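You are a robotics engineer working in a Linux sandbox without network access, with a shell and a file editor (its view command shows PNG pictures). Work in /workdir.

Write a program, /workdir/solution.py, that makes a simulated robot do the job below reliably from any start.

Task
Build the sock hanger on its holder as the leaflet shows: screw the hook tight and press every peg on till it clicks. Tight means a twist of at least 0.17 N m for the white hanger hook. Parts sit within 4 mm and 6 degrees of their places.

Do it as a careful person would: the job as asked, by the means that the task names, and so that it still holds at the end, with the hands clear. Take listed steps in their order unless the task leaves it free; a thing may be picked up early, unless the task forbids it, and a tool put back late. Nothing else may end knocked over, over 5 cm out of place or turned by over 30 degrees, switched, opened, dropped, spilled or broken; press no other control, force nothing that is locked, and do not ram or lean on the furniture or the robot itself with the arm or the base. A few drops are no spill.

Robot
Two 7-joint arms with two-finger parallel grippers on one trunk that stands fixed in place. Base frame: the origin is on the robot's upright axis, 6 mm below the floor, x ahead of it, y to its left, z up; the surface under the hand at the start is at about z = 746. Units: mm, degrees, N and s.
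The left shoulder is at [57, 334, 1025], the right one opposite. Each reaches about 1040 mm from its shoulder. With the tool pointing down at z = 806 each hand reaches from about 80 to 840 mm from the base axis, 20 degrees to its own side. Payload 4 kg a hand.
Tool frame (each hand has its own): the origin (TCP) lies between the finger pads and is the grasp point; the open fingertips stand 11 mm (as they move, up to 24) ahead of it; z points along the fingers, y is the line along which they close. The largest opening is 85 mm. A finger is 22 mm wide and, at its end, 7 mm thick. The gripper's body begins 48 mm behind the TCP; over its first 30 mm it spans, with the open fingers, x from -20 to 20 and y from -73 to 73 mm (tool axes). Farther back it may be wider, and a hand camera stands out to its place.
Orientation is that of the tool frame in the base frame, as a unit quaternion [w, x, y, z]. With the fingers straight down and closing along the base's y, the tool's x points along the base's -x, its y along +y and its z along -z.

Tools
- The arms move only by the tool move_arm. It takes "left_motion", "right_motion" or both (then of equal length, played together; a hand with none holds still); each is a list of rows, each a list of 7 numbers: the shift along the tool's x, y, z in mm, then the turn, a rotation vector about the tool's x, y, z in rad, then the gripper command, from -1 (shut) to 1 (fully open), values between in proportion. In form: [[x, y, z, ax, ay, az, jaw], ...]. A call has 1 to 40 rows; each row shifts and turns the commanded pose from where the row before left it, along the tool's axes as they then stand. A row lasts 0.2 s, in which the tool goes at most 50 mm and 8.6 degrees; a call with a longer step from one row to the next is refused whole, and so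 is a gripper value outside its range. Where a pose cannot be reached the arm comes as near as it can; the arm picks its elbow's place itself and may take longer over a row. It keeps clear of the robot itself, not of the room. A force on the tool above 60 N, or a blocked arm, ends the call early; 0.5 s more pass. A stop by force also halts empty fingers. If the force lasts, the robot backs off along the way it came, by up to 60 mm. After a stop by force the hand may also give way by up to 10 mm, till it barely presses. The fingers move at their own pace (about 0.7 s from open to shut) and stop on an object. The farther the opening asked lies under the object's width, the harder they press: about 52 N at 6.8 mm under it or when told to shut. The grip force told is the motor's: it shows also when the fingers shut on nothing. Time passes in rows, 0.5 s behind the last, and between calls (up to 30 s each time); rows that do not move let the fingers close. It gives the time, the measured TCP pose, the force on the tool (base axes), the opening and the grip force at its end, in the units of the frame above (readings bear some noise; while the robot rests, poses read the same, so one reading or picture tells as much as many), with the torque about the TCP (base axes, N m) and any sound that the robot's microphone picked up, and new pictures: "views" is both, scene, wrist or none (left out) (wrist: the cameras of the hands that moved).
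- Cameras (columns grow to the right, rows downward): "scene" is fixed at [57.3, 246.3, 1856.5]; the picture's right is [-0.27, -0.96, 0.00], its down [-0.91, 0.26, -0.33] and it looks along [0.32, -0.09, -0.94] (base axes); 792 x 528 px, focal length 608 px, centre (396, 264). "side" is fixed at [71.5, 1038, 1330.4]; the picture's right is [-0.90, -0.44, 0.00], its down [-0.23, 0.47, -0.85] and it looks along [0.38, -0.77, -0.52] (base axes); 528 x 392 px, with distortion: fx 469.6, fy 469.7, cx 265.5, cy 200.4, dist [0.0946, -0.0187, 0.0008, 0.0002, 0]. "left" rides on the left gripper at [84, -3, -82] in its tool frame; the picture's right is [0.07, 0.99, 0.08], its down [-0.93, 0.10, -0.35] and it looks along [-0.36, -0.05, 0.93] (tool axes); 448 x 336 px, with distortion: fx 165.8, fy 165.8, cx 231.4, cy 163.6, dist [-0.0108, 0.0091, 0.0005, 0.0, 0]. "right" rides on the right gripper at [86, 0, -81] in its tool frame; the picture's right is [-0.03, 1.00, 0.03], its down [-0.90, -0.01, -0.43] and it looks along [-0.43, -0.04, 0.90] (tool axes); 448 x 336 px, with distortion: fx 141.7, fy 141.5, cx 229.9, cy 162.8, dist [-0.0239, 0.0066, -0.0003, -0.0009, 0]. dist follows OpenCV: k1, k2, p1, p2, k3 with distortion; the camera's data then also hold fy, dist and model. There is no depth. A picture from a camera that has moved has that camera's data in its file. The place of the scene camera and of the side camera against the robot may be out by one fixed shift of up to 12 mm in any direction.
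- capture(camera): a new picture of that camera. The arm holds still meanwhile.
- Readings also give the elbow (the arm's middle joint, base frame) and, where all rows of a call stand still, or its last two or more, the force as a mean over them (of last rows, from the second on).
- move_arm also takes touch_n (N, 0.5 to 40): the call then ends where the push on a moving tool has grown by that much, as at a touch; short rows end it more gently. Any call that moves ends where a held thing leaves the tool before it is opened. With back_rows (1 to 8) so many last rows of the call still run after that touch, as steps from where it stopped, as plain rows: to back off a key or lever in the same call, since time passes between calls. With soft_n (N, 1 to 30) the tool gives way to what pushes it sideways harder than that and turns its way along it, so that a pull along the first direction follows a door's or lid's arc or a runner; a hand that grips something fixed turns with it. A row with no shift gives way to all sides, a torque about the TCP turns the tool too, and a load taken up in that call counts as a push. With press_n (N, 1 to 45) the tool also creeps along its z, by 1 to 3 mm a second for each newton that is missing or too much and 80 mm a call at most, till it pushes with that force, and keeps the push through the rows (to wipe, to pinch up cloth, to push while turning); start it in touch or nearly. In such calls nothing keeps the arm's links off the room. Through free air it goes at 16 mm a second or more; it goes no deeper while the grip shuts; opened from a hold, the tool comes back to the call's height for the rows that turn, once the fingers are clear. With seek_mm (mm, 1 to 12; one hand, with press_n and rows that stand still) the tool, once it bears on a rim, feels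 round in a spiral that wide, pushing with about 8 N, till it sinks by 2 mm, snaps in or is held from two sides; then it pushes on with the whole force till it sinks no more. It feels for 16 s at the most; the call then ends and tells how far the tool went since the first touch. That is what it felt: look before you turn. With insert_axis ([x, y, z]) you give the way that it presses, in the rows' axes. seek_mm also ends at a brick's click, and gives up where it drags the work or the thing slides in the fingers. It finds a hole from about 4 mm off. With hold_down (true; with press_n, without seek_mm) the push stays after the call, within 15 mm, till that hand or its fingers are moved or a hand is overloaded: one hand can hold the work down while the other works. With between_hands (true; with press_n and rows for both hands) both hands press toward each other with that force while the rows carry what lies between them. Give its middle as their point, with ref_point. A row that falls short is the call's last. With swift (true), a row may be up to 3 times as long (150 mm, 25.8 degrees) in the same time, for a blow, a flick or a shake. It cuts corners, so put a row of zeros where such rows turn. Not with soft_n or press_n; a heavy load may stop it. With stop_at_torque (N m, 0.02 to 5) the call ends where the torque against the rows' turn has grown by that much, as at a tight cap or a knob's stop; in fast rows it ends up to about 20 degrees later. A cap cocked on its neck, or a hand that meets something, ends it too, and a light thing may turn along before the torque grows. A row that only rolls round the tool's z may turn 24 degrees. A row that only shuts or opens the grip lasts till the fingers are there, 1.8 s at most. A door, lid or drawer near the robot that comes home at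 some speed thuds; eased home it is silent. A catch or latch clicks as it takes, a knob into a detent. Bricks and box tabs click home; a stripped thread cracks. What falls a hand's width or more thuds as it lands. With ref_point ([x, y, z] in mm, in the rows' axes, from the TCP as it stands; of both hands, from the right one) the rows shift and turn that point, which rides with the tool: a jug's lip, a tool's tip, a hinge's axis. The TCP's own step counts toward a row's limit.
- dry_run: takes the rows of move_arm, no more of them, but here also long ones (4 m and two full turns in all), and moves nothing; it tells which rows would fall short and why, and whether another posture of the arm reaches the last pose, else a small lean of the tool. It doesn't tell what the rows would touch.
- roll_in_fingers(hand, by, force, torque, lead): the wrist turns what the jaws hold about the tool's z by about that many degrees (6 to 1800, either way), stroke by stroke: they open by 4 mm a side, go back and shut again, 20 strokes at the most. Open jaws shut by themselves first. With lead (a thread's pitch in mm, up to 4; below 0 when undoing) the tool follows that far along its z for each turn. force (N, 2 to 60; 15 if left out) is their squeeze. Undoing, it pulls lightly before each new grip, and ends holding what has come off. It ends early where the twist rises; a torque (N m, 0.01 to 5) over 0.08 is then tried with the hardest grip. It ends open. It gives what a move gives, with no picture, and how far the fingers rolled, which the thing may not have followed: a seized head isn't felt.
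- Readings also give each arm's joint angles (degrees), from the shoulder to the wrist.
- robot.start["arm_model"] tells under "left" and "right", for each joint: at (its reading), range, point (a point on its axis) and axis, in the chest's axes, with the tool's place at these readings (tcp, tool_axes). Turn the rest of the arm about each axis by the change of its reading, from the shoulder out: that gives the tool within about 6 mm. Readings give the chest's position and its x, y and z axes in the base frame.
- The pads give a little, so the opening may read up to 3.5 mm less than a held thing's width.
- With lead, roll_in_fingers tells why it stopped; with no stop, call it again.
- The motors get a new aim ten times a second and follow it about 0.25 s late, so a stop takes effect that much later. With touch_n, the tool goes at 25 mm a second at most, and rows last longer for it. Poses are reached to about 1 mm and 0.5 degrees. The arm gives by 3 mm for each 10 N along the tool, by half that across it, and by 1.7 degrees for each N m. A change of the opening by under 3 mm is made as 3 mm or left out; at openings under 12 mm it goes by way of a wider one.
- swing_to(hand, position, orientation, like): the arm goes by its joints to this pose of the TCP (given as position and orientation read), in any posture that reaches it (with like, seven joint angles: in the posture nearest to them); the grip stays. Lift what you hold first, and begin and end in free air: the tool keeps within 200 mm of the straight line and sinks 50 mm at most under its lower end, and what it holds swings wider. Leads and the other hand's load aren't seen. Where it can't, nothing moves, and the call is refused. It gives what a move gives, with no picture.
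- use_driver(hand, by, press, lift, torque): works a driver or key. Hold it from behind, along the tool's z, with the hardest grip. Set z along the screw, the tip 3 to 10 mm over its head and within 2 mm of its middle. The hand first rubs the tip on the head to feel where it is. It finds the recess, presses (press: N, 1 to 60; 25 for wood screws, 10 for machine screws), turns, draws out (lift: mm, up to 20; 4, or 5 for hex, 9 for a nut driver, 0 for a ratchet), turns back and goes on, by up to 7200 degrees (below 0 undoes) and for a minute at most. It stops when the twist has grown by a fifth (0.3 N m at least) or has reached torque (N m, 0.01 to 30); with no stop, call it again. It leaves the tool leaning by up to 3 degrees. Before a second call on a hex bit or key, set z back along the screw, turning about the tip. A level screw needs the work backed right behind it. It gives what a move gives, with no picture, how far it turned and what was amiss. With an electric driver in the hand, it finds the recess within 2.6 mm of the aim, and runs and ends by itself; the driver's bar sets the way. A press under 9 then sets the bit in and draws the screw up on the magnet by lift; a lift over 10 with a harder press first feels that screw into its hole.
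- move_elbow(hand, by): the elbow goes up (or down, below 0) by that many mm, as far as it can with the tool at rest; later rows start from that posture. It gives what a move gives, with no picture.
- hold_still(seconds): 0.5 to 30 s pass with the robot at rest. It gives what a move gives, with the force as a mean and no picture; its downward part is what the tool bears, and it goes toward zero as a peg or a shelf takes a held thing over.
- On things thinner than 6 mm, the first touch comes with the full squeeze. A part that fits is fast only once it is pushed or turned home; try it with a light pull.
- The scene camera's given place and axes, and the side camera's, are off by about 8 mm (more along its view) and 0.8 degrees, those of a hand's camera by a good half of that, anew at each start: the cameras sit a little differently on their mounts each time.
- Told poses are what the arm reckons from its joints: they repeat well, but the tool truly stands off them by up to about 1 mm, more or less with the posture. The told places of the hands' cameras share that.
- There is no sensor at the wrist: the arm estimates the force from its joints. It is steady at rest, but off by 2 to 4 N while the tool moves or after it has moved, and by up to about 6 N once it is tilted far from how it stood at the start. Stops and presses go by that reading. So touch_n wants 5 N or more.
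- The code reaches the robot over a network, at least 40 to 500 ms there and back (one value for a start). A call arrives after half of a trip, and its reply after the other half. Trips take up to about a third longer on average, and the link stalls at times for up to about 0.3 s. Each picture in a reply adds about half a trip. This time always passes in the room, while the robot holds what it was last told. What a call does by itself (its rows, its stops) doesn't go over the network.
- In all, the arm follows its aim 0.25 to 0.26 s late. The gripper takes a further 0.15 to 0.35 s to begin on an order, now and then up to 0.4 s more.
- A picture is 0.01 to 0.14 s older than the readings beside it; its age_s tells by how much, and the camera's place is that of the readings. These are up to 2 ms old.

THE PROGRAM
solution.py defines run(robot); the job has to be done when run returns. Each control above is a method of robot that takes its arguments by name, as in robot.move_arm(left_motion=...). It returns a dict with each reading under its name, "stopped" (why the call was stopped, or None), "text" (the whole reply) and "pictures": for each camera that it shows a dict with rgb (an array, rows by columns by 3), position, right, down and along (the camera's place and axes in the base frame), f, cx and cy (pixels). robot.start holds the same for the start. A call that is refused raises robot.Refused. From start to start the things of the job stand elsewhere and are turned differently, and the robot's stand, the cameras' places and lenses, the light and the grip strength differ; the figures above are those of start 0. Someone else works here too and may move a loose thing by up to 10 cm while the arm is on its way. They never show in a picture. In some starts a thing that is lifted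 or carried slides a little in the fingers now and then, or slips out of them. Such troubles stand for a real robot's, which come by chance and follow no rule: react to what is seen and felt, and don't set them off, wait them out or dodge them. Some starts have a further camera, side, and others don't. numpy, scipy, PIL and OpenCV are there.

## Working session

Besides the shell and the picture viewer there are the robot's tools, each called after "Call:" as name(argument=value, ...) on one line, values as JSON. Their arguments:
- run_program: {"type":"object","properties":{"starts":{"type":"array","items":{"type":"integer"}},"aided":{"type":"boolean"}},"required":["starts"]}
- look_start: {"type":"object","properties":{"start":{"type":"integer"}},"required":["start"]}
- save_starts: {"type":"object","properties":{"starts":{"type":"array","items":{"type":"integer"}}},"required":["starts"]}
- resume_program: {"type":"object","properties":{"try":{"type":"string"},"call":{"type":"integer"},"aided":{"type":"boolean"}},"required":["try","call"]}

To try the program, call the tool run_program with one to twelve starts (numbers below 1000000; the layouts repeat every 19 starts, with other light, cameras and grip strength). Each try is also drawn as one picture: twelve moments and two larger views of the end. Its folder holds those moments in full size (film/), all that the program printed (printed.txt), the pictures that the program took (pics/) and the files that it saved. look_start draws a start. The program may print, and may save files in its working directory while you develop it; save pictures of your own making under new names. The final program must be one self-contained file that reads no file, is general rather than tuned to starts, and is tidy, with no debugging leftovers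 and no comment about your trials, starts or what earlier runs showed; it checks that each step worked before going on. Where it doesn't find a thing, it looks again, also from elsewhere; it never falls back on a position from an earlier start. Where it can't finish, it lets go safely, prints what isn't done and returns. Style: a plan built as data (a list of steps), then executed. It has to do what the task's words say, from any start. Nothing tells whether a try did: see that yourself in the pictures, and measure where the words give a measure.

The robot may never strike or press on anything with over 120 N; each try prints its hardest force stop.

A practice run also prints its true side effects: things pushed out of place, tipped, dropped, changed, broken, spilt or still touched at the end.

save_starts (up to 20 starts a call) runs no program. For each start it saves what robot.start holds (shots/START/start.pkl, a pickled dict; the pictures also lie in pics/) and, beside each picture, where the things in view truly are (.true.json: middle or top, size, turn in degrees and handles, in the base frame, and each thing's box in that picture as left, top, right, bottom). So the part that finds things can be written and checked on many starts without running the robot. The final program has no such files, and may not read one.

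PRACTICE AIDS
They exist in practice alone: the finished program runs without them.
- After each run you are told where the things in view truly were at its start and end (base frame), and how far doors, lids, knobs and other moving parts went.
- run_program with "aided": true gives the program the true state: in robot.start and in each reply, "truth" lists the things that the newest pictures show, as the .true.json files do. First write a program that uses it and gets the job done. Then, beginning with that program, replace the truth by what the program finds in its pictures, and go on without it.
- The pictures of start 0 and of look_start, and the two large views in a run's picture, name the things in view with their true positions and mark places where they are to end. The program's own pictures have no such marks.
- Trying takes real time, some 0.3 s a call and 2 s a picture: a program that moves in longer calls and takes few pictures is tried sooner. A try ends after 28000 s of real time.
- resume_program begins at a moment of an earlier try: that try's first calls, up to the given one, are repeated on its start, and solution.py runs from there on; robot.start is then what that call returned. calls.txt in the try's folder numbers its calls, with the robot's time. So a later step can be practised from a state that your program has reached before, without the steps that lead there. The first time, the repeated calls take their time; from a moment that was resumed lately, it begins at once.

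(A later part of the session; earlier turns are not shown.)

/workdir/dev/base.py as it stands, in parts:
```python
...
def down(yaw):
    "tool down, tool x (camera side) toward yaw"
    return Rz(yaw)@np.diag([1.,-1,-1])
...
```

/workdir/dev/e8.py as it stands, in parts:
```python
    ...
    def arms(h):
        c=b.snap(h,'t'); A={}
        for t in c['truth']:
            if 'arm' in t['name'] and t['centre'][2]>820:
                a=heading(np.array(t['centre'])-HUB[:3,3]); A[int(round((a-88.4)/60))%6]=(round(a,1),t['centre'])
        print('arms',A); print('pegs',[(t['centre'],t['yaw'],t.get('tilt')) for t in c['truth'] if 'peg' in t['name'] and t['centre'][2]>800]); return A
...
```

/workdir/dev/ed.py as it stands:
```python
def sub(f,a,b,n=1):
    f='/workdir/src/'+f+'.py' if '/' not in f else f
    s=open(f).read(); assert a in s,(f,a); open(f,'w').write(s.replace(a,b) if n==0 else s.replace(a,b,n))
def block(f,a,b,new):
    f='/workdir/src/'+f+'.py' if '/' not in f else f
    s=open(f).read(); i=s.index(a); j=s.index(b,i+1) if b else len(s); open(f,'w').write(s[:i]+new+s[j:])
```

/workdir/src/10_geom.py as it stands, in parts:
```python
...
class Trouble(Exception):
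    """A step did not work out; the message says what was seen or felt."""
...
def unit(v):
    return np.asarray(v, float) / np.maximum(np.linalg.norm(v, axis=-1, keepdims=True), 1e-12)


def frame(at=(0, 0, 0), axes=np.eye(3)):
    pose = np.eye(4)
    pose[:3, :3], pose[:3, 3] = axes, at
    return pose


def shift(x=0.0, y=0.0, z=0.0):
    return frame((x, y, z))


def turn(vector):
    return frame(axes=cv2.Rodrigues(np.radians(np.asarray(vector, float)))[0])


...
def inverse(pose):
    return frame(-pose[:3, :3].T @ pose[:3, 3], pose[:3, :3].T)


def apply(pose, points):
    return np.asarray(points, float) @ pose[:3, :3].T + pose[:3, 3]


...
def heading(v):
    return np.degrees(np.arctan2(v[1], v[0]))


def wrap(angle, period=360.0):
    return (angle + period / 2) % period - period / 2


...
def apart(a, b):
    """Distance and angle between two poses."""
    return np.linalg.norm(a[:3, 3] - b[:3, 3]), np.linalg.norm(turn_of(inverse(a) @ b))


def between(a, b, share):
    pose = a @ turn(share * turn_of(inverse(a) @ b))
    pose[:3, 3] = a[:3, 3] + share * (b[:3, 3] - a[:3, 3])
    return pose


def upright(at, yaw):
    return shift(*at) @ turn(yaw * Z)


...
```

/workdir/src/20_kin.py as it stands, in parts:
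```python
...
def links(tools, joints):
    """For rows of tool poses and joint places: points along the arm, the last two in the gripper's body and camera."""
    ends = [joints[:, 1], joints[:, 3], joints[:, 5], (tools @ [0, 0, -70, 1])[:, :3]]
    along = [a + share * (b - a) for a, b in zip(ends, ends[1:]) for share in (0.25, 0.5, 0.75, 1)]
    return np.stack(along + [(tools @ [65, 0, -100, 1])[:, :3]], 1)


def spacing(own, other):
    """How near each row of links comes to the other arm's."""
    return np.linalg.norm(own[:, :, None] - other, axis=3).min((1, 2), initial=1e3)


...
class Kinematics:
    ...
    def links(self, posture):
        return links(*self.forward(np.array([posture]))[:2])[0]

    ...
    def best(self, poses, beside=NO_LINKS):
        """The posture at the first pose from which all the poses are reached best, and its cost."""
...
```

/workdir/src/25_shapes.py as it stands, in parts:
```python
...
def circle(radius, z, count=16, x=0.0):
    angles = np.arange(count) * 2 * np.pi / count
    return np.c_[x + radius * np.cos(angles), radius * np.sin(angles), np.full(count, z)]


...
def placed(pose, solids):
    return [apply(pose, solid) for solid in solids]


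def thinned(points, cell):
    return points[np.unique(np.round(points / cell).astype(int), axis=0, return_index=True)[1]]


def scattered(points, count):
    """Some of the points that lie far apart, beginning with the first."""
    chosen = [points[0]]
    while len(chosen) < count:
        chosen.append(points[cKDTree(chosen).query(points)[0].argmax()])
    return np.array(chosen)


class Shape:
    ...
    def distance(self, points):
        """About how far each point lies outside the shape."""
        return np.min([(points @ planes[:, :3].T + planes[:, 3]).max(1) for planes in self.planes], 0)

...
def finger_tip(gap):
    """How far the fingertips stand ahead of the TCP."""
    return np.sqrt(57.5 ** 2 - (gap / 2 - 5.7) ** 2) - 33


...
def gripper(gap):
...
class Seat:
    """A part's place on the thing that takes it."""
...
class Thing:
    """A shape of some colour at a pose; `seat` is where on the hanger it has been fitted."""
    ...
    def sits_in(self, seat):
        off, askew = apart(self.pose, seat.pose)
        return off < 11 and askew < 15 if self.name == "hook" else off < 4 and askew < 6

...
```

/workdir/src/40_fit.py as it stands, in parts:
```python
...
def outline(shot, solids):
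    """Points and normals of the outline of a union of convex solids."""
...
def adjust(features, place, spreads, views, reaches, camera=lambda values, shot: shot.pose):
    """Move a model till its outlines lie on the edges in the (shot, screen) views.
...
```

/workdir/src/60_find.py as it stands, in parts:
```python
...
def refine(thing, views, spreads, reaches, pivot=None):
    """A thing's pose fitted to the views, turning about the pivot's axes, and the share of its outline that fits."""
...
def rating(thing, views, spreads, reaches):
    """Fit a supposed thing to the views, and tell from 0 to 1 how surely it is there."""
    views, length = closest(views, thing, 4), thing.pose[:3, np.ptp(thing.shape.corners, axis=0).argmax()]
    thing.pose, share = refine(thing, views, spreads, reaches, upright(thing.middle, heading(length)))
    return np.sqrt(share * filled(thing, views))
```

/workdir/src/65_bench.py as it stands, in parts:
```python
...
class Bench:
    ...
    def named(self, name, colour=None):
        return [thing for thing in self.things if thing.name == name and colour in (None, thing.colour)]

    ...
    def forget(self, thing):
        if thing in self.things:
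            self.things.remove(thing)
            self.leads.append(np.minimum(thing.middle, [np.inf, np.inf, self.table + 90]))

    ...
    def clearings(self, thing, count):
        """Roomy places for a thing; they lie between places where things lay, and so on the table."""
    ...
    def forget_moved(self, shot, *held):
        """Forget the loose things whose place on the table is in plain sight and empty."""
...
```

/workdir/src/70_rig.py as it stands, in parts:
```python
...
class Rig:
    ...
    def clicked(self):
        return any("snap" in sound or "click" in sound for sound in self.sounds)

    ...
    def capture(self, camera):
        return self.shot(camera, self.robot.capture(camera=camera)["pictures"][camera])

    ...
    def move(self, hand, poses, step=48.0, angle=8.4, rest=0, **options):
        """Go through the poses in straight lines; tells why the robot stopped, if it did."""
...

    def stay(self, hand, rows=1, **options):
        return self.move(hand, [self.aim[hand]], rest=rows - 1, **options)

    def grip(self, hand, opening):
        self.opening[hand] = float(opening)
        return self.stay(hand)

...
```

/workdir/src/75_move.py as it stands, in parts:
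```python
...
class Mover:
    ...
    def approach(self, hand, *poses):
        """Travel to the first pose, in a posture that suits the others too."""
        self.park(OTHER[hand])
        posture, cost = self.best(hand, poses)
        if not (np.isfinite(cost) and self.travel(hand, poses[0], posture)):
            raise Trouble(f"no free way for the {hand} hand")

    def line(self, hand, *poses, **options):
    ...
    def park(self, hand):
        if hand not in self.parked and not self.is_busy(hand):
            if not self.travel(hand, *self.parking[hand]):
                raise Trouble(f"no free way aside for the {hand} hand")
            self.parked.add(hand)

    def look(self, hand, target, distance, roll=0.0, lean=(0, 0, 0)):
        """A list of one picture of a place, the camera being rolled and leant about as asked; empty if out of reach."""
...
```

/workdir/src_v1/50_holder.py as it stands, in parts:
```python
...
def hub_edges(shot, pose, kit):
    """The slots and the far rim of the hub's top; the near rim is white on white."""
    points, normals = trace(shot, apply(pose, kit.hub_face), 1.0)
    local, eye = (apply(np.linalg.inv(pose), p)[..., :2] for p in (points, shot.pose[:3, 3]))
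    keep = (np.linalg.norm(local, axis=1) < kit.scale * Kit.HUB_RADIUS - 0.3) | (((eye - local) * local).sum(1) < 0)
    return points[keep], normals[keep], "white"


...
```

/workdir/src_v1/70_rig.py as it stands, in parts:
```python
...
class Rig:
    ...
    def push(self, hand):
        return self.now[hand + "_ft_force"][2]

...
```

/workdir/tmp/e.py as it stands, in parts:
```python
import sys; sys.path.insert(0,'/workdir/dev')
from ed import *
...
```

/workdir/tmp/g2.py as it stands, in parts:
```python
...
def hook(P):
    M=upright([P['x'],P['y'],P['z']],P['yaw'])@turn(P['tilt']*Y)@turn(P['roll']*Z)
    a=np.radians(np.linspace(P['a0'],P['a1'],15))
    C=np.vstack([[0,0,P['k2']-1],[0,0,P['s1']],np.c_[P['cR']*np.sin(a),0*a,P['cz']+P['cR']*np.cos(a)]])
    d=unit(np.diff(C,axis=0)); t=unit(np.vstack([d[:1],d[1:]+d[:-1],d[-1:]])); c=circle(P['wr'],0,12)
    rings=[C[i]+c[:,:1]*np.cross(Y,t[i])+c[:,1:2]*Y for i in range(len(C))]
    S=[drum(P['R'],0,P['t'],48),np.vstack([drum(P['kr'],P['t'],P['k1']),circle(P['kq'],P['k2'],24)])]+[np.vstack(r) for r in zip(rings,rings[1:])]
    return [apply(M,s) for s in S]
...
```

```bash
cd /workdir && cat > src/80_plan.py <<'E'


# ---------------------------------------------------------------- choosing part, hand, grasp and seat

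HOVER, PLAY, BARRED, HOPELESS = 45.0, 16.0, 100.0, 25.0
LIFT = {"arm": 50.0, "hook": 50.0, "peg": 100.0}
Carry = namedtuple("Carry", "thing seat hand grasp")


class Grasp:
    """The tool's pose against a part, the width between the fingers there, and how awkward it is."""

    def __init__(self, pose, width, cost):
        self.pose, self.width, self.cost = pose, width, cost
        self.opening = width + PLAY if width else SHUT


def pinches(at, width, cost, tilts, beyond=None, aside=0.0):
    """Grasps that close along the y axis of `at` and lean about it, with the camera on its +x side.

    The tips reach `beyond` its origin, which lies `aside` of their middle; or else they reach down to its level.
    """
    found = []
    for tilt in tilts:
        depth = -11 * np.tan(np.radians(abs(tilt))) if beyond is None else beyond
        pose = at @ turn(tilt * Y) @ shift(-aside * np.sign(tilt), 0, finger_tip(width) - depth) @ FINGERS_DOWN
        found.append(Grasp(pose, width, cost + (tilt / 40) ** 2 + max(tilt, 0) / 40))
    return found


def clear_of(shape, found):
    return [grasp for grasp in found if gripper(round(grasp.width + 4)).distance(apply(inverse(grasp.pose), shape.skin)).min() > 0]


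@lru_cache(maxsize=None)
def grasps(kit, name):
    """The good ways to hold a part for fitting it."""
    size, tilts, found = kit.scale, (0, -12, -24, -36, -48, -58, 12, 24, 36), []
    for side in (0, 180):
        if name == "arm":
            for x, cost in ((42, 0), (54, 0.3), (101, 2)):
                found += pinches(upright((x * size, 0, 3), side), 8 * size, cost + (180 - side) / 200, tilts)
        elif name == "peg":
            found += pinches(upright((0, -3.6 * size, -7.5 * size), side), 20.2 * size, side / 900, tilts, 7.5 * size)
            found += pinches(upright((0, 0, -12.5 * size), side + 90), 13 * size, 1.0, (0, -12, -24, -34, 12, 24))
        else:
            for angle in range(-84, 85, 12):
                wire = shift(z=Kit.RING_HEIGHT * size) @ turn(angle * Y) @ shift(z=Kit.RING_RADIUS * size)
                hidden = angle < -12 if side == 0 else angle > 12
                found += pinches(wire @ turn(side * Z), 2 * Kit.WIRE * size, (angle / 80) ** 2 + 3 * hidden, [0], 13.5)
    return clear_of(getattr(kit, name), found)


@lru_cache(maxsize=None)
def odd_grasps(kit, name):
    """Further ways, for a part that lies on another face or in a tight place."""
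    size, found = kit.scale, []
    for side in (0, 180):
        if name == "arm":
            for roll, width in ((90, 12.5), (180, 8), (270, 12.5)):
                at = shift(101 * size, 0, 6.25 * size) @ turn(roll * X) @ upright(-2 * Z, side)
                found += pinches(at, width * size, 1, (0, -40, -55, 40))
        elif name == "peg":
            found += pinches(upright(-7.5 * size * Z, side + 90), 13 * size, 1, (-36, -48, -60, 36, 48, 60), 2.5, -7.5)
            for quarter in (0, 90):
                found += pinches(upright((0, -12.3 * size, -72 * size), side + quarter), 11 * size, -3, (-90, 90), 2.5)
        else:
            for quarter in (0, 90):
                found += pinches(upright(16 * size * Z, side + quarter), 28.6 * size, 0, (-50, -70, -90, 50, 70, 90), 5)
    return clear_of(getattr(kit, name), found)


POKES = [poke for yaw in range(0, 360, 30) for poke in pinches(turn(yaw * Z), SHUT, 0, (0, -24, -38, 24), 0, 9.5)]


def strokes(name, tool):
    """The tool's poses on its way straight down to a part or a seat."""
    return [shift(z=rise) @ tool for rise in (LIFT[name], LIFT[name] / 3, 0)]


class Planner:
    """Chooses carries. `failures` counts the troubles for each place, grasp and hand."""

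    def __init__(self, mover):
        self.mover, self.bench, self.failures = mover, mover.bench, Counter()

    def costs(self, name, options, place, *without):
        """For each grasp and hand: how awkward it is at a part or seat, and the wrist's roll there."""
        space = self.mover.space(*without)
        costs, rolls = np.full((len(options), 2), BARRED), np.zeros((len(options), 2))
        for number, grasp in enumerate(options):
            path = strokes(name, place.pose @ grasp.pose)
            _, lopsided, upward, _ = path[-1][2]
            if upward > 0.05 or abs(lopsided) > 0.35:
                continue
            for side, hand in enumerate(HANDS):
                posture, cost = self.mover.best(hand, path[::2])
                costs[number, side], rolls[number, side] = min(cost + 1.5 * self.failures[place, grasp, hand], BARRED), posture[6]
            if costs[number].min() < BARRED:
                room = min([space.room(gripper(round(grasp.opening)), pose) for pose in path]
                           + [space.room(gripper(round(grasp.width)), path[-1])])
                costs[number] += grasp.cost + max(0, 7 - room) / 4 + (room < 1) * HOPELESS + 1 + upward
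        return costs, rolls

    def seat_costs(self, name, options, seat, *without):
        """The same at a seat; the good grasps of a peg are known to clear the arm."""
        known_clear = [seat.parent] if name == "peg" and options is grasps(self.bench.kit, name) else []
        return self.costs(name, options, seat, *known_clear, *without)

    def choose(self, things, seats):
        """The next carry, such that the other things can still reach the other seats."""
        name, mover = things[0].name, self.mover
        options = grasps(self.bench.kit, name)
        if fallen := [thing for thing in things if thing.pose[2, 2] < 0.9 and name != "hook"]:
            return self.detour(fallen[0], seats)
        picks = np.array([self.costs(name, options, thing, thing) for thing in things])[:, None]
        puts = np.array([self.seat_costs(name, options, seat, *[thing for thing in things if apart(thing.pose, seat.pose)[0] < 30])
                         for seat in seats])[None]
        costs = (picks + puts)[:, :, 0] + np.abs(picks - puts)[:, :, 1] / 300 + [0.4 * (hand in mover.parked) for hand in HANDS]
        least = costs.min((2, 3))
        pairs = [pair for pair in zip(*linear_sum_assignment(least ** 1.5)) if least[pair] < HOPELESS]
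        if not pairs:
            return self.detour(things[least.min(1).argmin()], seats)

        def carry(pair):
            number, side = np.unravel_index(costs[pair].argmin(), costs[pair].shape)
            return Carry(things[pair[0]], seats[pair[1]], HANDS[side], options[number])

        def turn_in_line(pair):
            """Parts on or under the hanger go first, then those of the hand that is at work, the awkward ones first."""
            thing = things[pair[0]]
            reach = np.linalg.norm(apply(thing.pose, thing.shape.core)[:, :2] - self.bench.hub.pose[:2, 3], axis=1).min()
            return min(reach, 200 if name == "arm" else 150), carry(pair).hand in mover.parked, -least[pair]

        return carry(min(pairs, key=turn_in_line))

    def detour(self, thing, seats):
        """A carry for a thing that lies awkwardly: to a seat if some grasp allows it, or else to where it will lie better."""
        name, kit = thing.name, self.bench.kit
        good, odd = grasps(kit, name), odd_grasps(kit, name)
        here = self.costs(name, good + odd, thing, thing)[0]
        places, onward = list(seats), np.zeros(len(seats))
        there = np.array([np.vstack([self.seat_costs(name, options, seat, thing)[0] for options in (good, odd)]) for seat in seats])
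        if here.min() < HOPELESS <= (here + there).min():
            spots = self.bench.spots(thing)
            places, onward = places + spots, np.r_[onward, [BARRED] * len(spots)]
            there = np.vstack([there, [self.costs(name, good + odd, spot, thing)[0] for spot in spots]])
            hops = (there[:, None] + there).min((2, 3))
            for _ in range(2):
                onward = np.minimum(onward, (np.where(hops < HOPELESS, hops + 8, BARRED) + onward).min(1))
        costs = np.where(here + there < HOPELESS, here + there, BARRED) + onward[:, None, None]
        place, number, side = np.unravel_index(costs.argmin(), costs.shape)
        if costs.min() >= BARRED:
            raise Trouble(f"no hand can take the loose {name} to a free seat")
        return Carry(thing, places[place], HANDS[side], (good + odd)[number])

    def holds(self, thing, options):
        """The ways to get at a fitted part, the easiest first, each as its cost and a carry."""
        costs = self.costs(thing.name, options, thing, thing)[0] + [0.4 * (hand in self.mover.parked) for hand in HANDS]
        return sorted(((cost, Carry(thing, thing.seat, HANDS[side], options[number]))
                       for (number, side), cost in np.ndenumerate(costs) if cost < HOPELESS), key=lambda way: way[0])

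    def pokes(self, peg):
        """A poke at a peg; beyond the posts, where that would tip the hanger, first one that holds the far side down."""
        def stance(carry):
            posture = self.mover.best(carry.hand, [carry.thing.pose @ carry.grasp.pose])[0]
            return self.mover.rig.arms[carry.hand].links(tuple(posture))

        ways = [(cost, [carry]) for cost, carry in self.holds(peg, POKES)]
        if self.bench.overhangs(peg.seat):
            helps = [(*way, stance(way[1])) for other in self.bench.named("peg") if other.seat and other.seat.clicked
                     and other.pose[:3, 0] @ peg.pose[:3, 0] < 0 for way in self.holds(other, POKES)]
            ways = [(cost + extra + max(0, 110 - room) / 40, [helper, presser]) for cost, [presser] in ways for own in [stance(presser)]
                    for extra, helper, other in helps
                    if helper.hand != presser.hand and (room := spacing(own[None], other)[0] - ARM_ROOM) > 20]
        if not ways:
            raise Trouble("the hands cannot get at the peg")
        return min(ways, key=lambda way: way[0])[1]
E
python - <<'E'
import sys; sys.path.insert(0,'/workdir/dev')
from ed import *
block('65_bench','    def clearings(','    def _admit','''    def spot(self, pose):
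        """A pose off the hanger, as a seat."""
        return Seat(self.stand, inverse(self.stand.pose) @ pose)

    def spots(self, thing):
        """Ways to lay a thing down in roomy places, which lie between places where things lay, and so on the table."""
        used, shape = np.array(self.used)[:, :2], thing.shape
        places = thinned((used[:, None] + used).reshape(-1, 2) / 2, 30)
        taken = cKDTree(np.vstack([apply(other.pose, other.shape.skin)[:, :2] for other in self.things if other is not thing]))
        beyond = np.linalg.norm(places - self.hub.pose[:2, 3], axis=1) - 160
        worth = np.minimum(np.minimum(taken.query(places)[0], beyond), 170) - np.linalg.norm(np.abs(places) - [500, 250], axis=1) / 5
        rests = {"arm": [np.eye(4), turn(-90 * Y)], "hook": [np.eye(4)], "peg": []}[thing.name]
        rests = rests + [max(shape.rests, key=lambda rest: rest[2, :3] @ thing.pose[2, :3])]
        return [self.spot(upright([*place, self.table], yaw) @ shift(*-apply(rest, shape.middle)[:2]) @ rest)
                for place in scattered(places[np.argsort(-worth)[:18]], 3) for yaw in range(0, 360, 45) for rest in rests]

    def overhangs(self, seat):
        return np.linalg.norm((seat.pose - self.hub.pose)[:2, 3]) > Kit.POST_RADIUS * self.kit.scale

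    def swivel(self, x, y, angle):
        """A small shift, and a turn about the hub."""
        return self.hub.pose @ upright((x, y, 0), angle) @ inverse(self.hub.pose)

    def skew(self, arm):
        """By what angle about the hub a fitted arm is off its post."""
        now, meant = (apply(inverse(self.hub.pose) @ pose, 101 * self.kit.scale * X) for pose in (arm.pose, arm.seat.pose))
        return wrap(heading(now) - heading(meant))

    def displace(self, arm, change):
        """Note that a fitted arm has moved, with its pegs."""
        for thing in [arm] + [peg for peg in self.named("peg") if peg.seat and peg.seat.parent is arm]:
            thing.pose = change @ thing.pose

''')
E
cat > src/85_work.py <<'E'


# ---------------------------------------------------------------- taking, fitting, pressing and screwing

ABOVE = {"arm": 30.0, "hook": 15.0, "peg": 14.0}
ENTERED = {"arm": 2.0, "hook": 4.0, "peg": 5.0}
SLIDING = [1.5, 1.5, 0.2, 0.3, 2, 0.5]
STEADYING, NOT_TIPPING, PRESSING = 10.0, 16.0, 48.0
TWIST, PITCH = 0.27, 3.0


class Fitter:
    """The hands' work on one part at a time. `source` is where the part in the hand was taken from."""

    def __init__(self, mover):
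        self.mover, self.rig, self.bench, self.source = mover, mover.rig, mover.bench, None

    def hover(self, carry):
        """Go to just above a grasp; gives the picture from there."""
        tool = carry.thing.pose @ carry.grasp.pose
        self.rig.grip(carry.hand, carry.grasp.opening)
        self.mover.approach(carry.hand, shift(z=HOVER) @ tool, tool)
        return self.rig.capture(carry.hand)

    def confirm(self, thing, shot):
        """Measure a loose thing in a close picture."""
        bench, before, count = self.bench, thing.pose, len(self.bench.things)
        views = bench.views([shot], thing)
        sureness = rating(thing, views, LYING, [6, 4, 2.5, 1.5])
        swapped = Thing(thing.name, thing.shape, thing.colour, upright(thing.middle, 180) @ shift(*-thing.middle) @ thing.pose)
        if thing.name == "arm" and (other := rating(swapped, views, LYING, [6, 4, 2.5, 1.5])) > sureness:
            thing.pose, sureness = swapped.pose, other
        changed = max(apart(before, thing.pose)) > 6
        if sureness < (0.8 if changed else 0.45):
            bench.forget(thing)
        bench.forget_moved(shot, thing)
        if changed or len(bench.things) < count:
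            raise Trouble(f"the {thing.name} or a thing near it is not where it was seen")

    def seize(self, carry):
        """Go down to a grasp and shut the fingers; gives the tool's pose."""
        rig, hand, tool = self.rig, carry.hand, carry.thing.pose @ carry.grasp.pose
        self.mover.line(hand, shift(z=HOVER - 12) @ tool, tool, step=5, rest=1, touch_n=9)
        rig.grip(hand, SHUT)
        if abs(rig.gap(hand) - carry.grasp.width) > 2.5:
            raise Trouble(f"the fingers shut to {rig.gap(hand):.1f} mm, which is not the {carry.thing.name}'s width")
        return tool

    def pick(self, carry):
        thing, hand = carry.thing, carry.hand
        self.confirm(thing, self.hover(carry))
        tool = self.seize(carry)
        self.source = self.bench.spot(thing.pose)
        self.mover.loads[hand] = thing, inverse(self.rig.pose(hand)) @ thing.pose
        self.mover.line(hand, shift(z=25) @ tool, step=7)
        self.mover.line(hand, shift(z=LIFT[thing.name]) @ tool, step=30)

    def load_pose(self, hand):
        return self.rig.pose(hand) @ self.mover.loads[hand][1]

    def tool_for(self, hand, pose):
        """The tool's pose that puts its load at a pose."""
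        return pose @ inverse(self.mover.loads[hand][1])

    def sight_load(self, hand):
        """See how the part sits in the fingers; if it seems to have slid, the other hand looks too. Gives the picture."""
        rig, bench, (thing, held) = self.rig, self.bench, self.mover.loads[hand]
        if rig.gap(hand) < 2:
            raise Trouble(f"the {thing.name} has left the fingers")
        shot = rig.capture(hand)
        thing.pose, pads = shot.tool @ held, shot.tool @ shift(z=17)
        pose, share = refine(thing, bench.views([shot], thing), SLIDING, [8, 5, 3, 2, 1.5], pads)
        if (share < 0.4 or max(apart(pose, thing.pose)) > 1.8) and (sides := self.side_views(OTHER[hand], thing, pads[:3, 1])):
            thing.pose, _ = refine(thing, bench.views(sides, thing), [4, 0.5, 4, 0.5, 5, 0.5], [9, 6, 4, 2.5], pads)
            pose, share = refine(thing, bench.views(sides + [shot], thing), [1.5, 1, 1.5, 0.5, 2, 0.5], [3, 2, 1.5], pads)
            self.mover.park(OTHER[hand])
        else:
            pose = between(thing.pose, pose, 0.6)
        if share > 0.3:
            self.mover.loads[hand] = thing, inverse(shot.tool) @ pose
        return shot

    def side_views(self, hand, thing, axis):
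        """Two pictures of a thing from the side, as nearly along an axis as the hand gets."""
        home, shots = unit((self.rig.arms[hand].shoulder - thing.middle) * [1, 1, 0]), []
        self.rig.grip(hand, OPEN)
        for way in sorted(circle(1, 0, 12), key=lambda way: -abs(way @ axis) - way @ home)[:6]:
            if len(shots) < 2:
                shots += self.mover.look(hand, thing.middle, 240, wrap(heading(way) - heading(home)), 55 * way)
        return shots

    def sight(self, thing, shots):
        """Where the hub or a fitted arm lies as these pictures have it, or None if they don't show it."""
        bench = self.bench

        def features(shot, pose):
            if thing is bench.hub:
                return [hub_edges(shot, pose, bench.kit)]
            return [(*outline(shot, placed(pose, thing.shape.solids)), thing.colour)]

        pose, spreads, reaches = thing.pose, [1, 1, 1], [5, 3, 2, 1.5]
        if thing.name == "arm":
            pose, spreads, reaches = bench.swivel(0, 0, bench.skew(thing)) @ thing.seat.pose, [1, 1, 2], [9] + reaches
        values, share = adjust(features, lambda values: bench.swivel(*values) @ pose, spreads, bench.views(shots, thing), reaches)
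        if share < 0.45:
            return None
        if thing.name == "arm":
            bench.displace(thing, bench.swivel(*values) @ pose @ inverse(thing.pose))
        return bench.swivel(*values) @ pose

    def sight_seat(self, seat, shot):
        pose = None if seat.parent is self.bench.stand else self.sight(seat.parent, [shot])
        return seat.pose if pose is None else pose @ seat.offset

    def bring(self, carry):
        """Take the part to just over its seat; a peg's body has to pass beside the arm."""
        mover, hand, name, seat = self.mover, carry.hand, carry.thing.name, carry.seat.pose
        mover.approach(hand, *strokes(name, self.tool_for(hand, seat)))
        if carry.seat.parent is self.bench.stand:
            return
        if name == "peg":
            if abs(carry.grasp.pose[1, 1]) < 0.5:
                self.sight_load(hand)
            mover.line(hand, *(self.tool_for(hand, seat @ shift(0, -5, rise)) for rise in (90, 24)), step=12)
        mover.line(hand, self.tool_for(hand, shift(z=ABOVE[name]) @ seat), step=10, rest=2)

    def lower(self, carry, seat):
        """Let the part down into its seat, feeling for it if need be; tells whether it has gone in."""
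        rig, hand, name = self.rig, carry.hand, carry.thing.name
        idle = rig.force(hand)[2]

        def rise():
            return (self.load_pose(hand) - seat)[2, 3]

        rig.move(hand, [self.tool_for(hand, shift(z=z) @ seat) for z in (max(rise(), ABOVE[name]) - 2, -5)], step=2, touch_n=6)
        if rise() > ENTERED[name] and not rig.clicked():
            rig.stay(hand, 5, press_n=10, seek_mm=4, insert_axis=(-rig.aim[hand][2, :3]).tolist())
        entered = rig.clicked() or -3.5 < rise() < ENTERED[name]
        for _ in range(4):
            if (excess := rig.force(hand)[2] - idle) > 3.5:
                rig.shift(hand, excess / 3 * Z)
        return entered

    def press(self, hand, most):
        """Push down bit by bit, yielding sideways, till it clicks or takes `most` newtons; gives the shift that ends the push."""
        rig = self.rig
        start, idle, sent = rig.pose(hand), rig.force(hand), np.zeros(3)
        for _ in range(30):
            force, moved = rig.force(hand) - idle, (rig.pose(hand) - start)[:3, 3]
            if rig.clicked() or force[2] + 4 > most or moved[2] < -3:
                break
            step = np.r_[force[:2] / 3 - moved[:2] / 2, -2]
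            sent += step
            if rig.shift(hand, step):
                return np.zeros(3)
        return moved - sent

    def press_held(self, hand, seat):
        """With a peg on its pin: set it straight, bring the arm over its post, and press as hard as the hanger bears."""
        rig, bench = self.rig, self.bench
        back = bench.swivel(0, 0, -bench.skew(seat.parent))
        pose = back @ frame(self.load_pose(hand)[:3, 3], seat.pose[:3, :3])
        if max(apart(pose, self.load_pose(hand))) > 1.5:
            rig.move(hand, [self.tool_for(hand, pose)], step=1.5, angle=1.5, touch_n=10)
            bench.displace(seat.parent, back)
        rig.shift(hand, self.press(hand, NOT_TIPPING if bench.overhangs(seat) else PRESSING))

    def place(self, carry):
        """Put the part that the hand holds into its seat, or down on a spot."""
        rig, hand, thing = self.rig, carry.hand, carry.thing
        self.bring(carry)
        over = rig.aim[hand]
        rig.sounds.clear()
        for _ in range(3):
            if self.lower(carry, self.sight_seat(carry.seat, self.sight_load(hand))):
                break
            self.mover.line(hand, shift(z=(over - rig.aim[hand])[2, 3]) @ rig.aim[hand], over, step=4, rest=2)
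        else:
            raise Trouble(f"the {thing.name} does not go in")
        if carry.seat.parent.name == "arm" and not rig.clicked():
            self.press_held(hand, carry.seat)
        thing.pose = self.load_pose(hand)
        self.let_go(hand)
        if carry.seat.parent is not self.bench.stand:
            thing.seat, carry.seat.clicked = carry.seat, rig.clicked()
            self.check(thing, rig.capture(hand))

    def let_go(self, hand):
        rig = self.rig
        self.mover.loads.pop(hand, None)
        self.mover.leaning.discard(hand)
        if rig.opening[hand] == SHUT and rig.gap(hand) > 2:
            rig.grip(hand, min(rig.gap(hand) + PLAY, OPEN))
        rig.move(hand, [shift(z=rise) @ rig.aim[hand] for rise in (4, 12, HOVER)], step=15, rest=2)

    def check(self, thing, shot):
        """See that a part sits in its seat; a click is proof enough."""
        seat = thing.seat
        if thing.name == "peg":
            self.sight(seat.parent, [shot])
        if not seat.clicked:
            if rating(thing, self.bench.views([shot], thing), [1, 1, 1, 1, 1, 2], [5, 3, 2, 1.5]) < 0.45:
                self.bench.forget(thing)
                raise Trouble(f"the {thing.name} is not seen in its seat")
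            if not thing.sits_in(seat):
                self.bench.forget(thing)
                raise Trouble("the {} seems {:.1f} mm and {:.0f} degrees off its seat".format(thing.name, *apart(thing.pose, seat.pose)))
        if thing.name != "hook":
            thing.pose = seat.pose

    def press_home(self, pokes):
        """Press the last of the pegs with shut fingers till it clicks, the other one being held down."""
        rig, peg, releases = self.rig, pokes[-1].thing, []
        for poke in pokes:
            hand = poke.hand
            self.check(poke.thing, self.hover(poke))
            tool = poke.thing.pose @ poke.grasp.pose
            self.mover.line(hand, shift(z=12) @ tool, step=10, rest=1)
            rig.sounds.clear()
            self.mover.leaning.add(hand)
            rig.move(hand, [shift(z=-7) @ tool], step=2, touch_n=6)
            if abs((rig.pose(hand) - tool)[2, 3] - 0.5) > 5:
                raise Trouble("the fingers did not meet the peg's cap at its height")
            releases.insert(0, (hand, self.press(hand, PRESSING if poke.thing is peg else STEADYING)))
        for hand, release in releases:
            rig.shift(hand, release)
            self.let_go(hand)
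        peg.seat.clicked = rig.clicked()
        if not peg.seat.clicked:
            raise Trouble("the peg does not click")

    def square(self, carry):
        """Take hold of a fitted arm and set it back over its post."""
        self.sight(carry.thing, [self.hover(carry)])
        tool, back = self.seize(carry), self.bench.swivel(0, 0, -self.bench.skew(carry.thing))
        self.rig.move(carry.hand, [shift(z=1.5) @ tool, shift(z=1.5) @ back @ tool, back @ tool], step=1.5, rest=1, touch_n=12)
        self.bench.displace(carry.thing, back)
        self.let_go(carry.hand)

    def screw(self, hook):
        """Turn the hook home stroke by stroke, slowly toward the end, so that the hub does not turn along."""
        rig, mover, size = self.rig, self.mover, self.bench.kit.scale
        top = shift(z=(Kit.RING_HEIGHT + Kit.RING_RADIUS) * size + 11) @ FINGERS_DOWN
        hub = self.bench.hub.pose[:3, 3]

        def height():
            return max(hook.pose[2, 3] - hub[2], 0)

        def tool(angle, rise=0.0):
            return upright(hub + (height() + rise) * Z, angle) @ top

        def ease(hand):
            """The cost of a hand's work, and the tool's yaw at which its wrist is not rolled."""
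            level = heading(hub - rig.arms[hand].shoulder)
            return mover.best(hand, [tool(level, 35), tool(level)])[1] + 0.4 * (hand in mover.parked), level, hand

        _, level, hand = min(map(ease, HANDS))
        rig.grip(hand, 30)
        firm, limit = 0, TWIST + 0.05
        for _ in range(10):
            yaw = level + 35 + wrap(heading(hook.pose[:3, 0]) - level - 35, 180)
            mover.approach(hand, tool(yaw, 35), tool(yaw))
            mover.line(hand, tool(yaw), step=5, rest=1, touch_n=9)
            for _ in range(20):
                turned, twist = self.twist(hand, yaw - level + 90, limit, height() > 4.5 * size)
                yaw, hook.pose = yaw - turned, hook.pose @ upright(-turned / 360 * PITCH * Z, -turned)
                firm = (firm if turned < 12 else 0) + (twist > TWIST)
                limit = min(limit + 0.04 * (turned < 12 and twist <= TWIST), 2 * TWIST)
                if firm == 2 or yaw < level - 85:
                    break
            mover.line(hand, tool(yaw, 35))
            if firm == 2:
                break
        if firm < 2 or height() > 3.5:
            raise Trouble("the hook does not come down tight")
        hook.pose[2, 3] = hub[2]

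    def twist(self, hand, angle, limit, briskly):
        """Grip the hook, turn it and let go; tells how far it went and the twist that was let off at the end."""
        rig = self.rig
        rig.grip(hand, SHUT)
        if abs(rig.gap(hand) - 2 * Kit.WIRE * self.bench.kit.scale) > 2.5:
            raise Trouble("the fingers did not find the hook")
        start, angle = rig.pose(hand), angle if briskly else min(angle, 36)
        path = [rig.aim[hand] @ upright(part / 360 * PITCH * Z, part) for part in (angle / 3, 2 * angle / 3, angle)]
        rig.move(hand, path, angle=6 if briskly else 1, stop_at_torque=float(max(limit, 0.4 * briskly)))
        rig.stay(hand, 3)
        turned, twist = (heading((inverse(start) @ rig.pose(hand))[:3, 0]) + 20) % 360 - 20, rig.twist(hand)
        rig.grip(hand, 30)
        rig.stay(hand, 3)
        return turned, twist - rig.twist(hand)
E
python - <<'E'
import sys; sys.path.insert(0,'/workdir/dev')
from ed import *
sub('70_rig','''    def stay(self''','''    def shift(self, hand, by):
        return self.move(hand, [shift(*by) @ self.aim[hand]], step=4)

    def stay(self''')
E
grep -h "> twist" runs/017_start{22,30,28}/out.txt | awk '{printf "%s %s %s %s;", $3,$4,$5,$6}' | cut -c1-1500; grep -h "> sight_load" runs/017_start*/out.txt | python -c "
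import sys,re,numpy as np
V=[(eval(re.findall(r'\[[^\]]*\]',l)[-1]),float(l.split('q')[-1])) for l in sys.stdin if ' q' in l]
v=np.array([a for a,b in V]); q=np.array([b for a,b in V]); t=np.linalg.norm(v[:,:3],axis=1); r=np.linalg.norm(v[:,3:],axis=1)
print(len(v),np.percentile(t,[50,75,90,95]),np.percentile(r,[50,75,90,95]),np.percentile(q,[2,5,10,25]))"
```

```text
[1.7133e+02 8.0000e-02]  ;[ 1.7994e+02 -1.0000e-02] ;[1.8041e+02 4.0000e-02]  ;[ 3.58e+01 -2.00e-02] ;[3.581e+01 2.000e-02]  ;[3.56e+01 1.00e-02]  ;[35.99 0.06]  ;[3.582e+01 2.000e-02]  ;[35.7 0. ] ;[3.585e+01 2.000e-02]  ;[3.588e+01 2.000e-02]  ;[35.89 0.12]  ;[35.63 0. ] ;[3.572e+01 2.000e-02]  ;[3.622e+01 1.000e-02]  ;[ 3.559e+01 -2.000e-02] ;[31.99 0.15]  ;[0. 0.21]  ;[-0.32 0.23]  ;[-0.18 0.23]  ;[0. 0.24]  ;[-0.16 0.23]  ;[-0.32 0.18]  ;[-0.09 0.21]  ;[-0.16 0.19]  ;[-0.16 0.22]  ;[-0.09 0.19]  ;[-0.16 0.21]  ;[-0.09 0.21]  ;[0.16 0.26]  ;[0. 0.26]  ;[0. 0.26]  ;[-0.16 0.21]  ;[1.79 0.13]  ;[0.32 0.18]  ;[0.32 0.25]  ;[0. 0.25]  ;[-0.16 0.21]  ;[-0.16 0.22]  ;[-0.32 0.21]  ;[-0.25 0.2 ] ;[0. 0.27]  ;[-0.16 0.23]  ;[-0.25 0.22]  ;[-0.16 0.2 ] ;[0. 0.24]  ;[-0.25 0.2 ] ;[0.16 0.24]  ;[0. 0.26]  ;[-0. 0.24]  ;[-0. 0.26]  ;[0. 0.25]  ;[-0.16 0.21]  ;[1.06 0.15]  ;[0.25 0.2 ] ;[0.09 0.23]  ;[-0.18 0.19]  ;[0. 0.23]  ;[-0.32 0.2 ] ;[-0.09 0.21]  ;[0. 0.23]  ;[0. 0.26]  ;[-0.25 0.21]  ;[-0. 0.25]  ;[0. 0.23]  ;[-0.25 0.2 ] ;[0. 0.24]  ;[-0. 0.25]  ;[-0.16 0.23]  ;[-0.32 0.2 ] ;[-0.25 0.21]  ;[0. 0.24]  ;[-0.16 0.22]  ;[1.47 0.09]  ;[0.41 0.16]  ;[0.25 0.18]  ;[0.07 0.21]  ;[0. 0.23]  ;[-0.25 0.21]  ;[-0.25 0.21]  ;[-0.09 0.21]  ;[0. 0.24]  ;[-0.16 0.2 ] ;[0. 0.26]  ;[-0.16 0.22]  ;[-0.25 0.2 ] ;[-0.25 0.22]  ;[-0.32 0.22]  ;[-0.16 0.21]  ;[-0.16 0.21]  ;[-0.25 0.2 ] ;[-0.32 0.21]  ;[-0.25 0.2 ] ;[2.52 0.13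]  ;[0.32 0.18]  ;[-0. 0.22]  ;[-0.32 0.2 ] ;[-0.16 0.2 ] ;[0.16 0.25]  
120 [0.41828732 0.72801099 0.94392663 1.22590322] [0.31622777 0.60206906 1.2083046  1.5       ] [0.3914 0.43   0.539  0.67  ]
```

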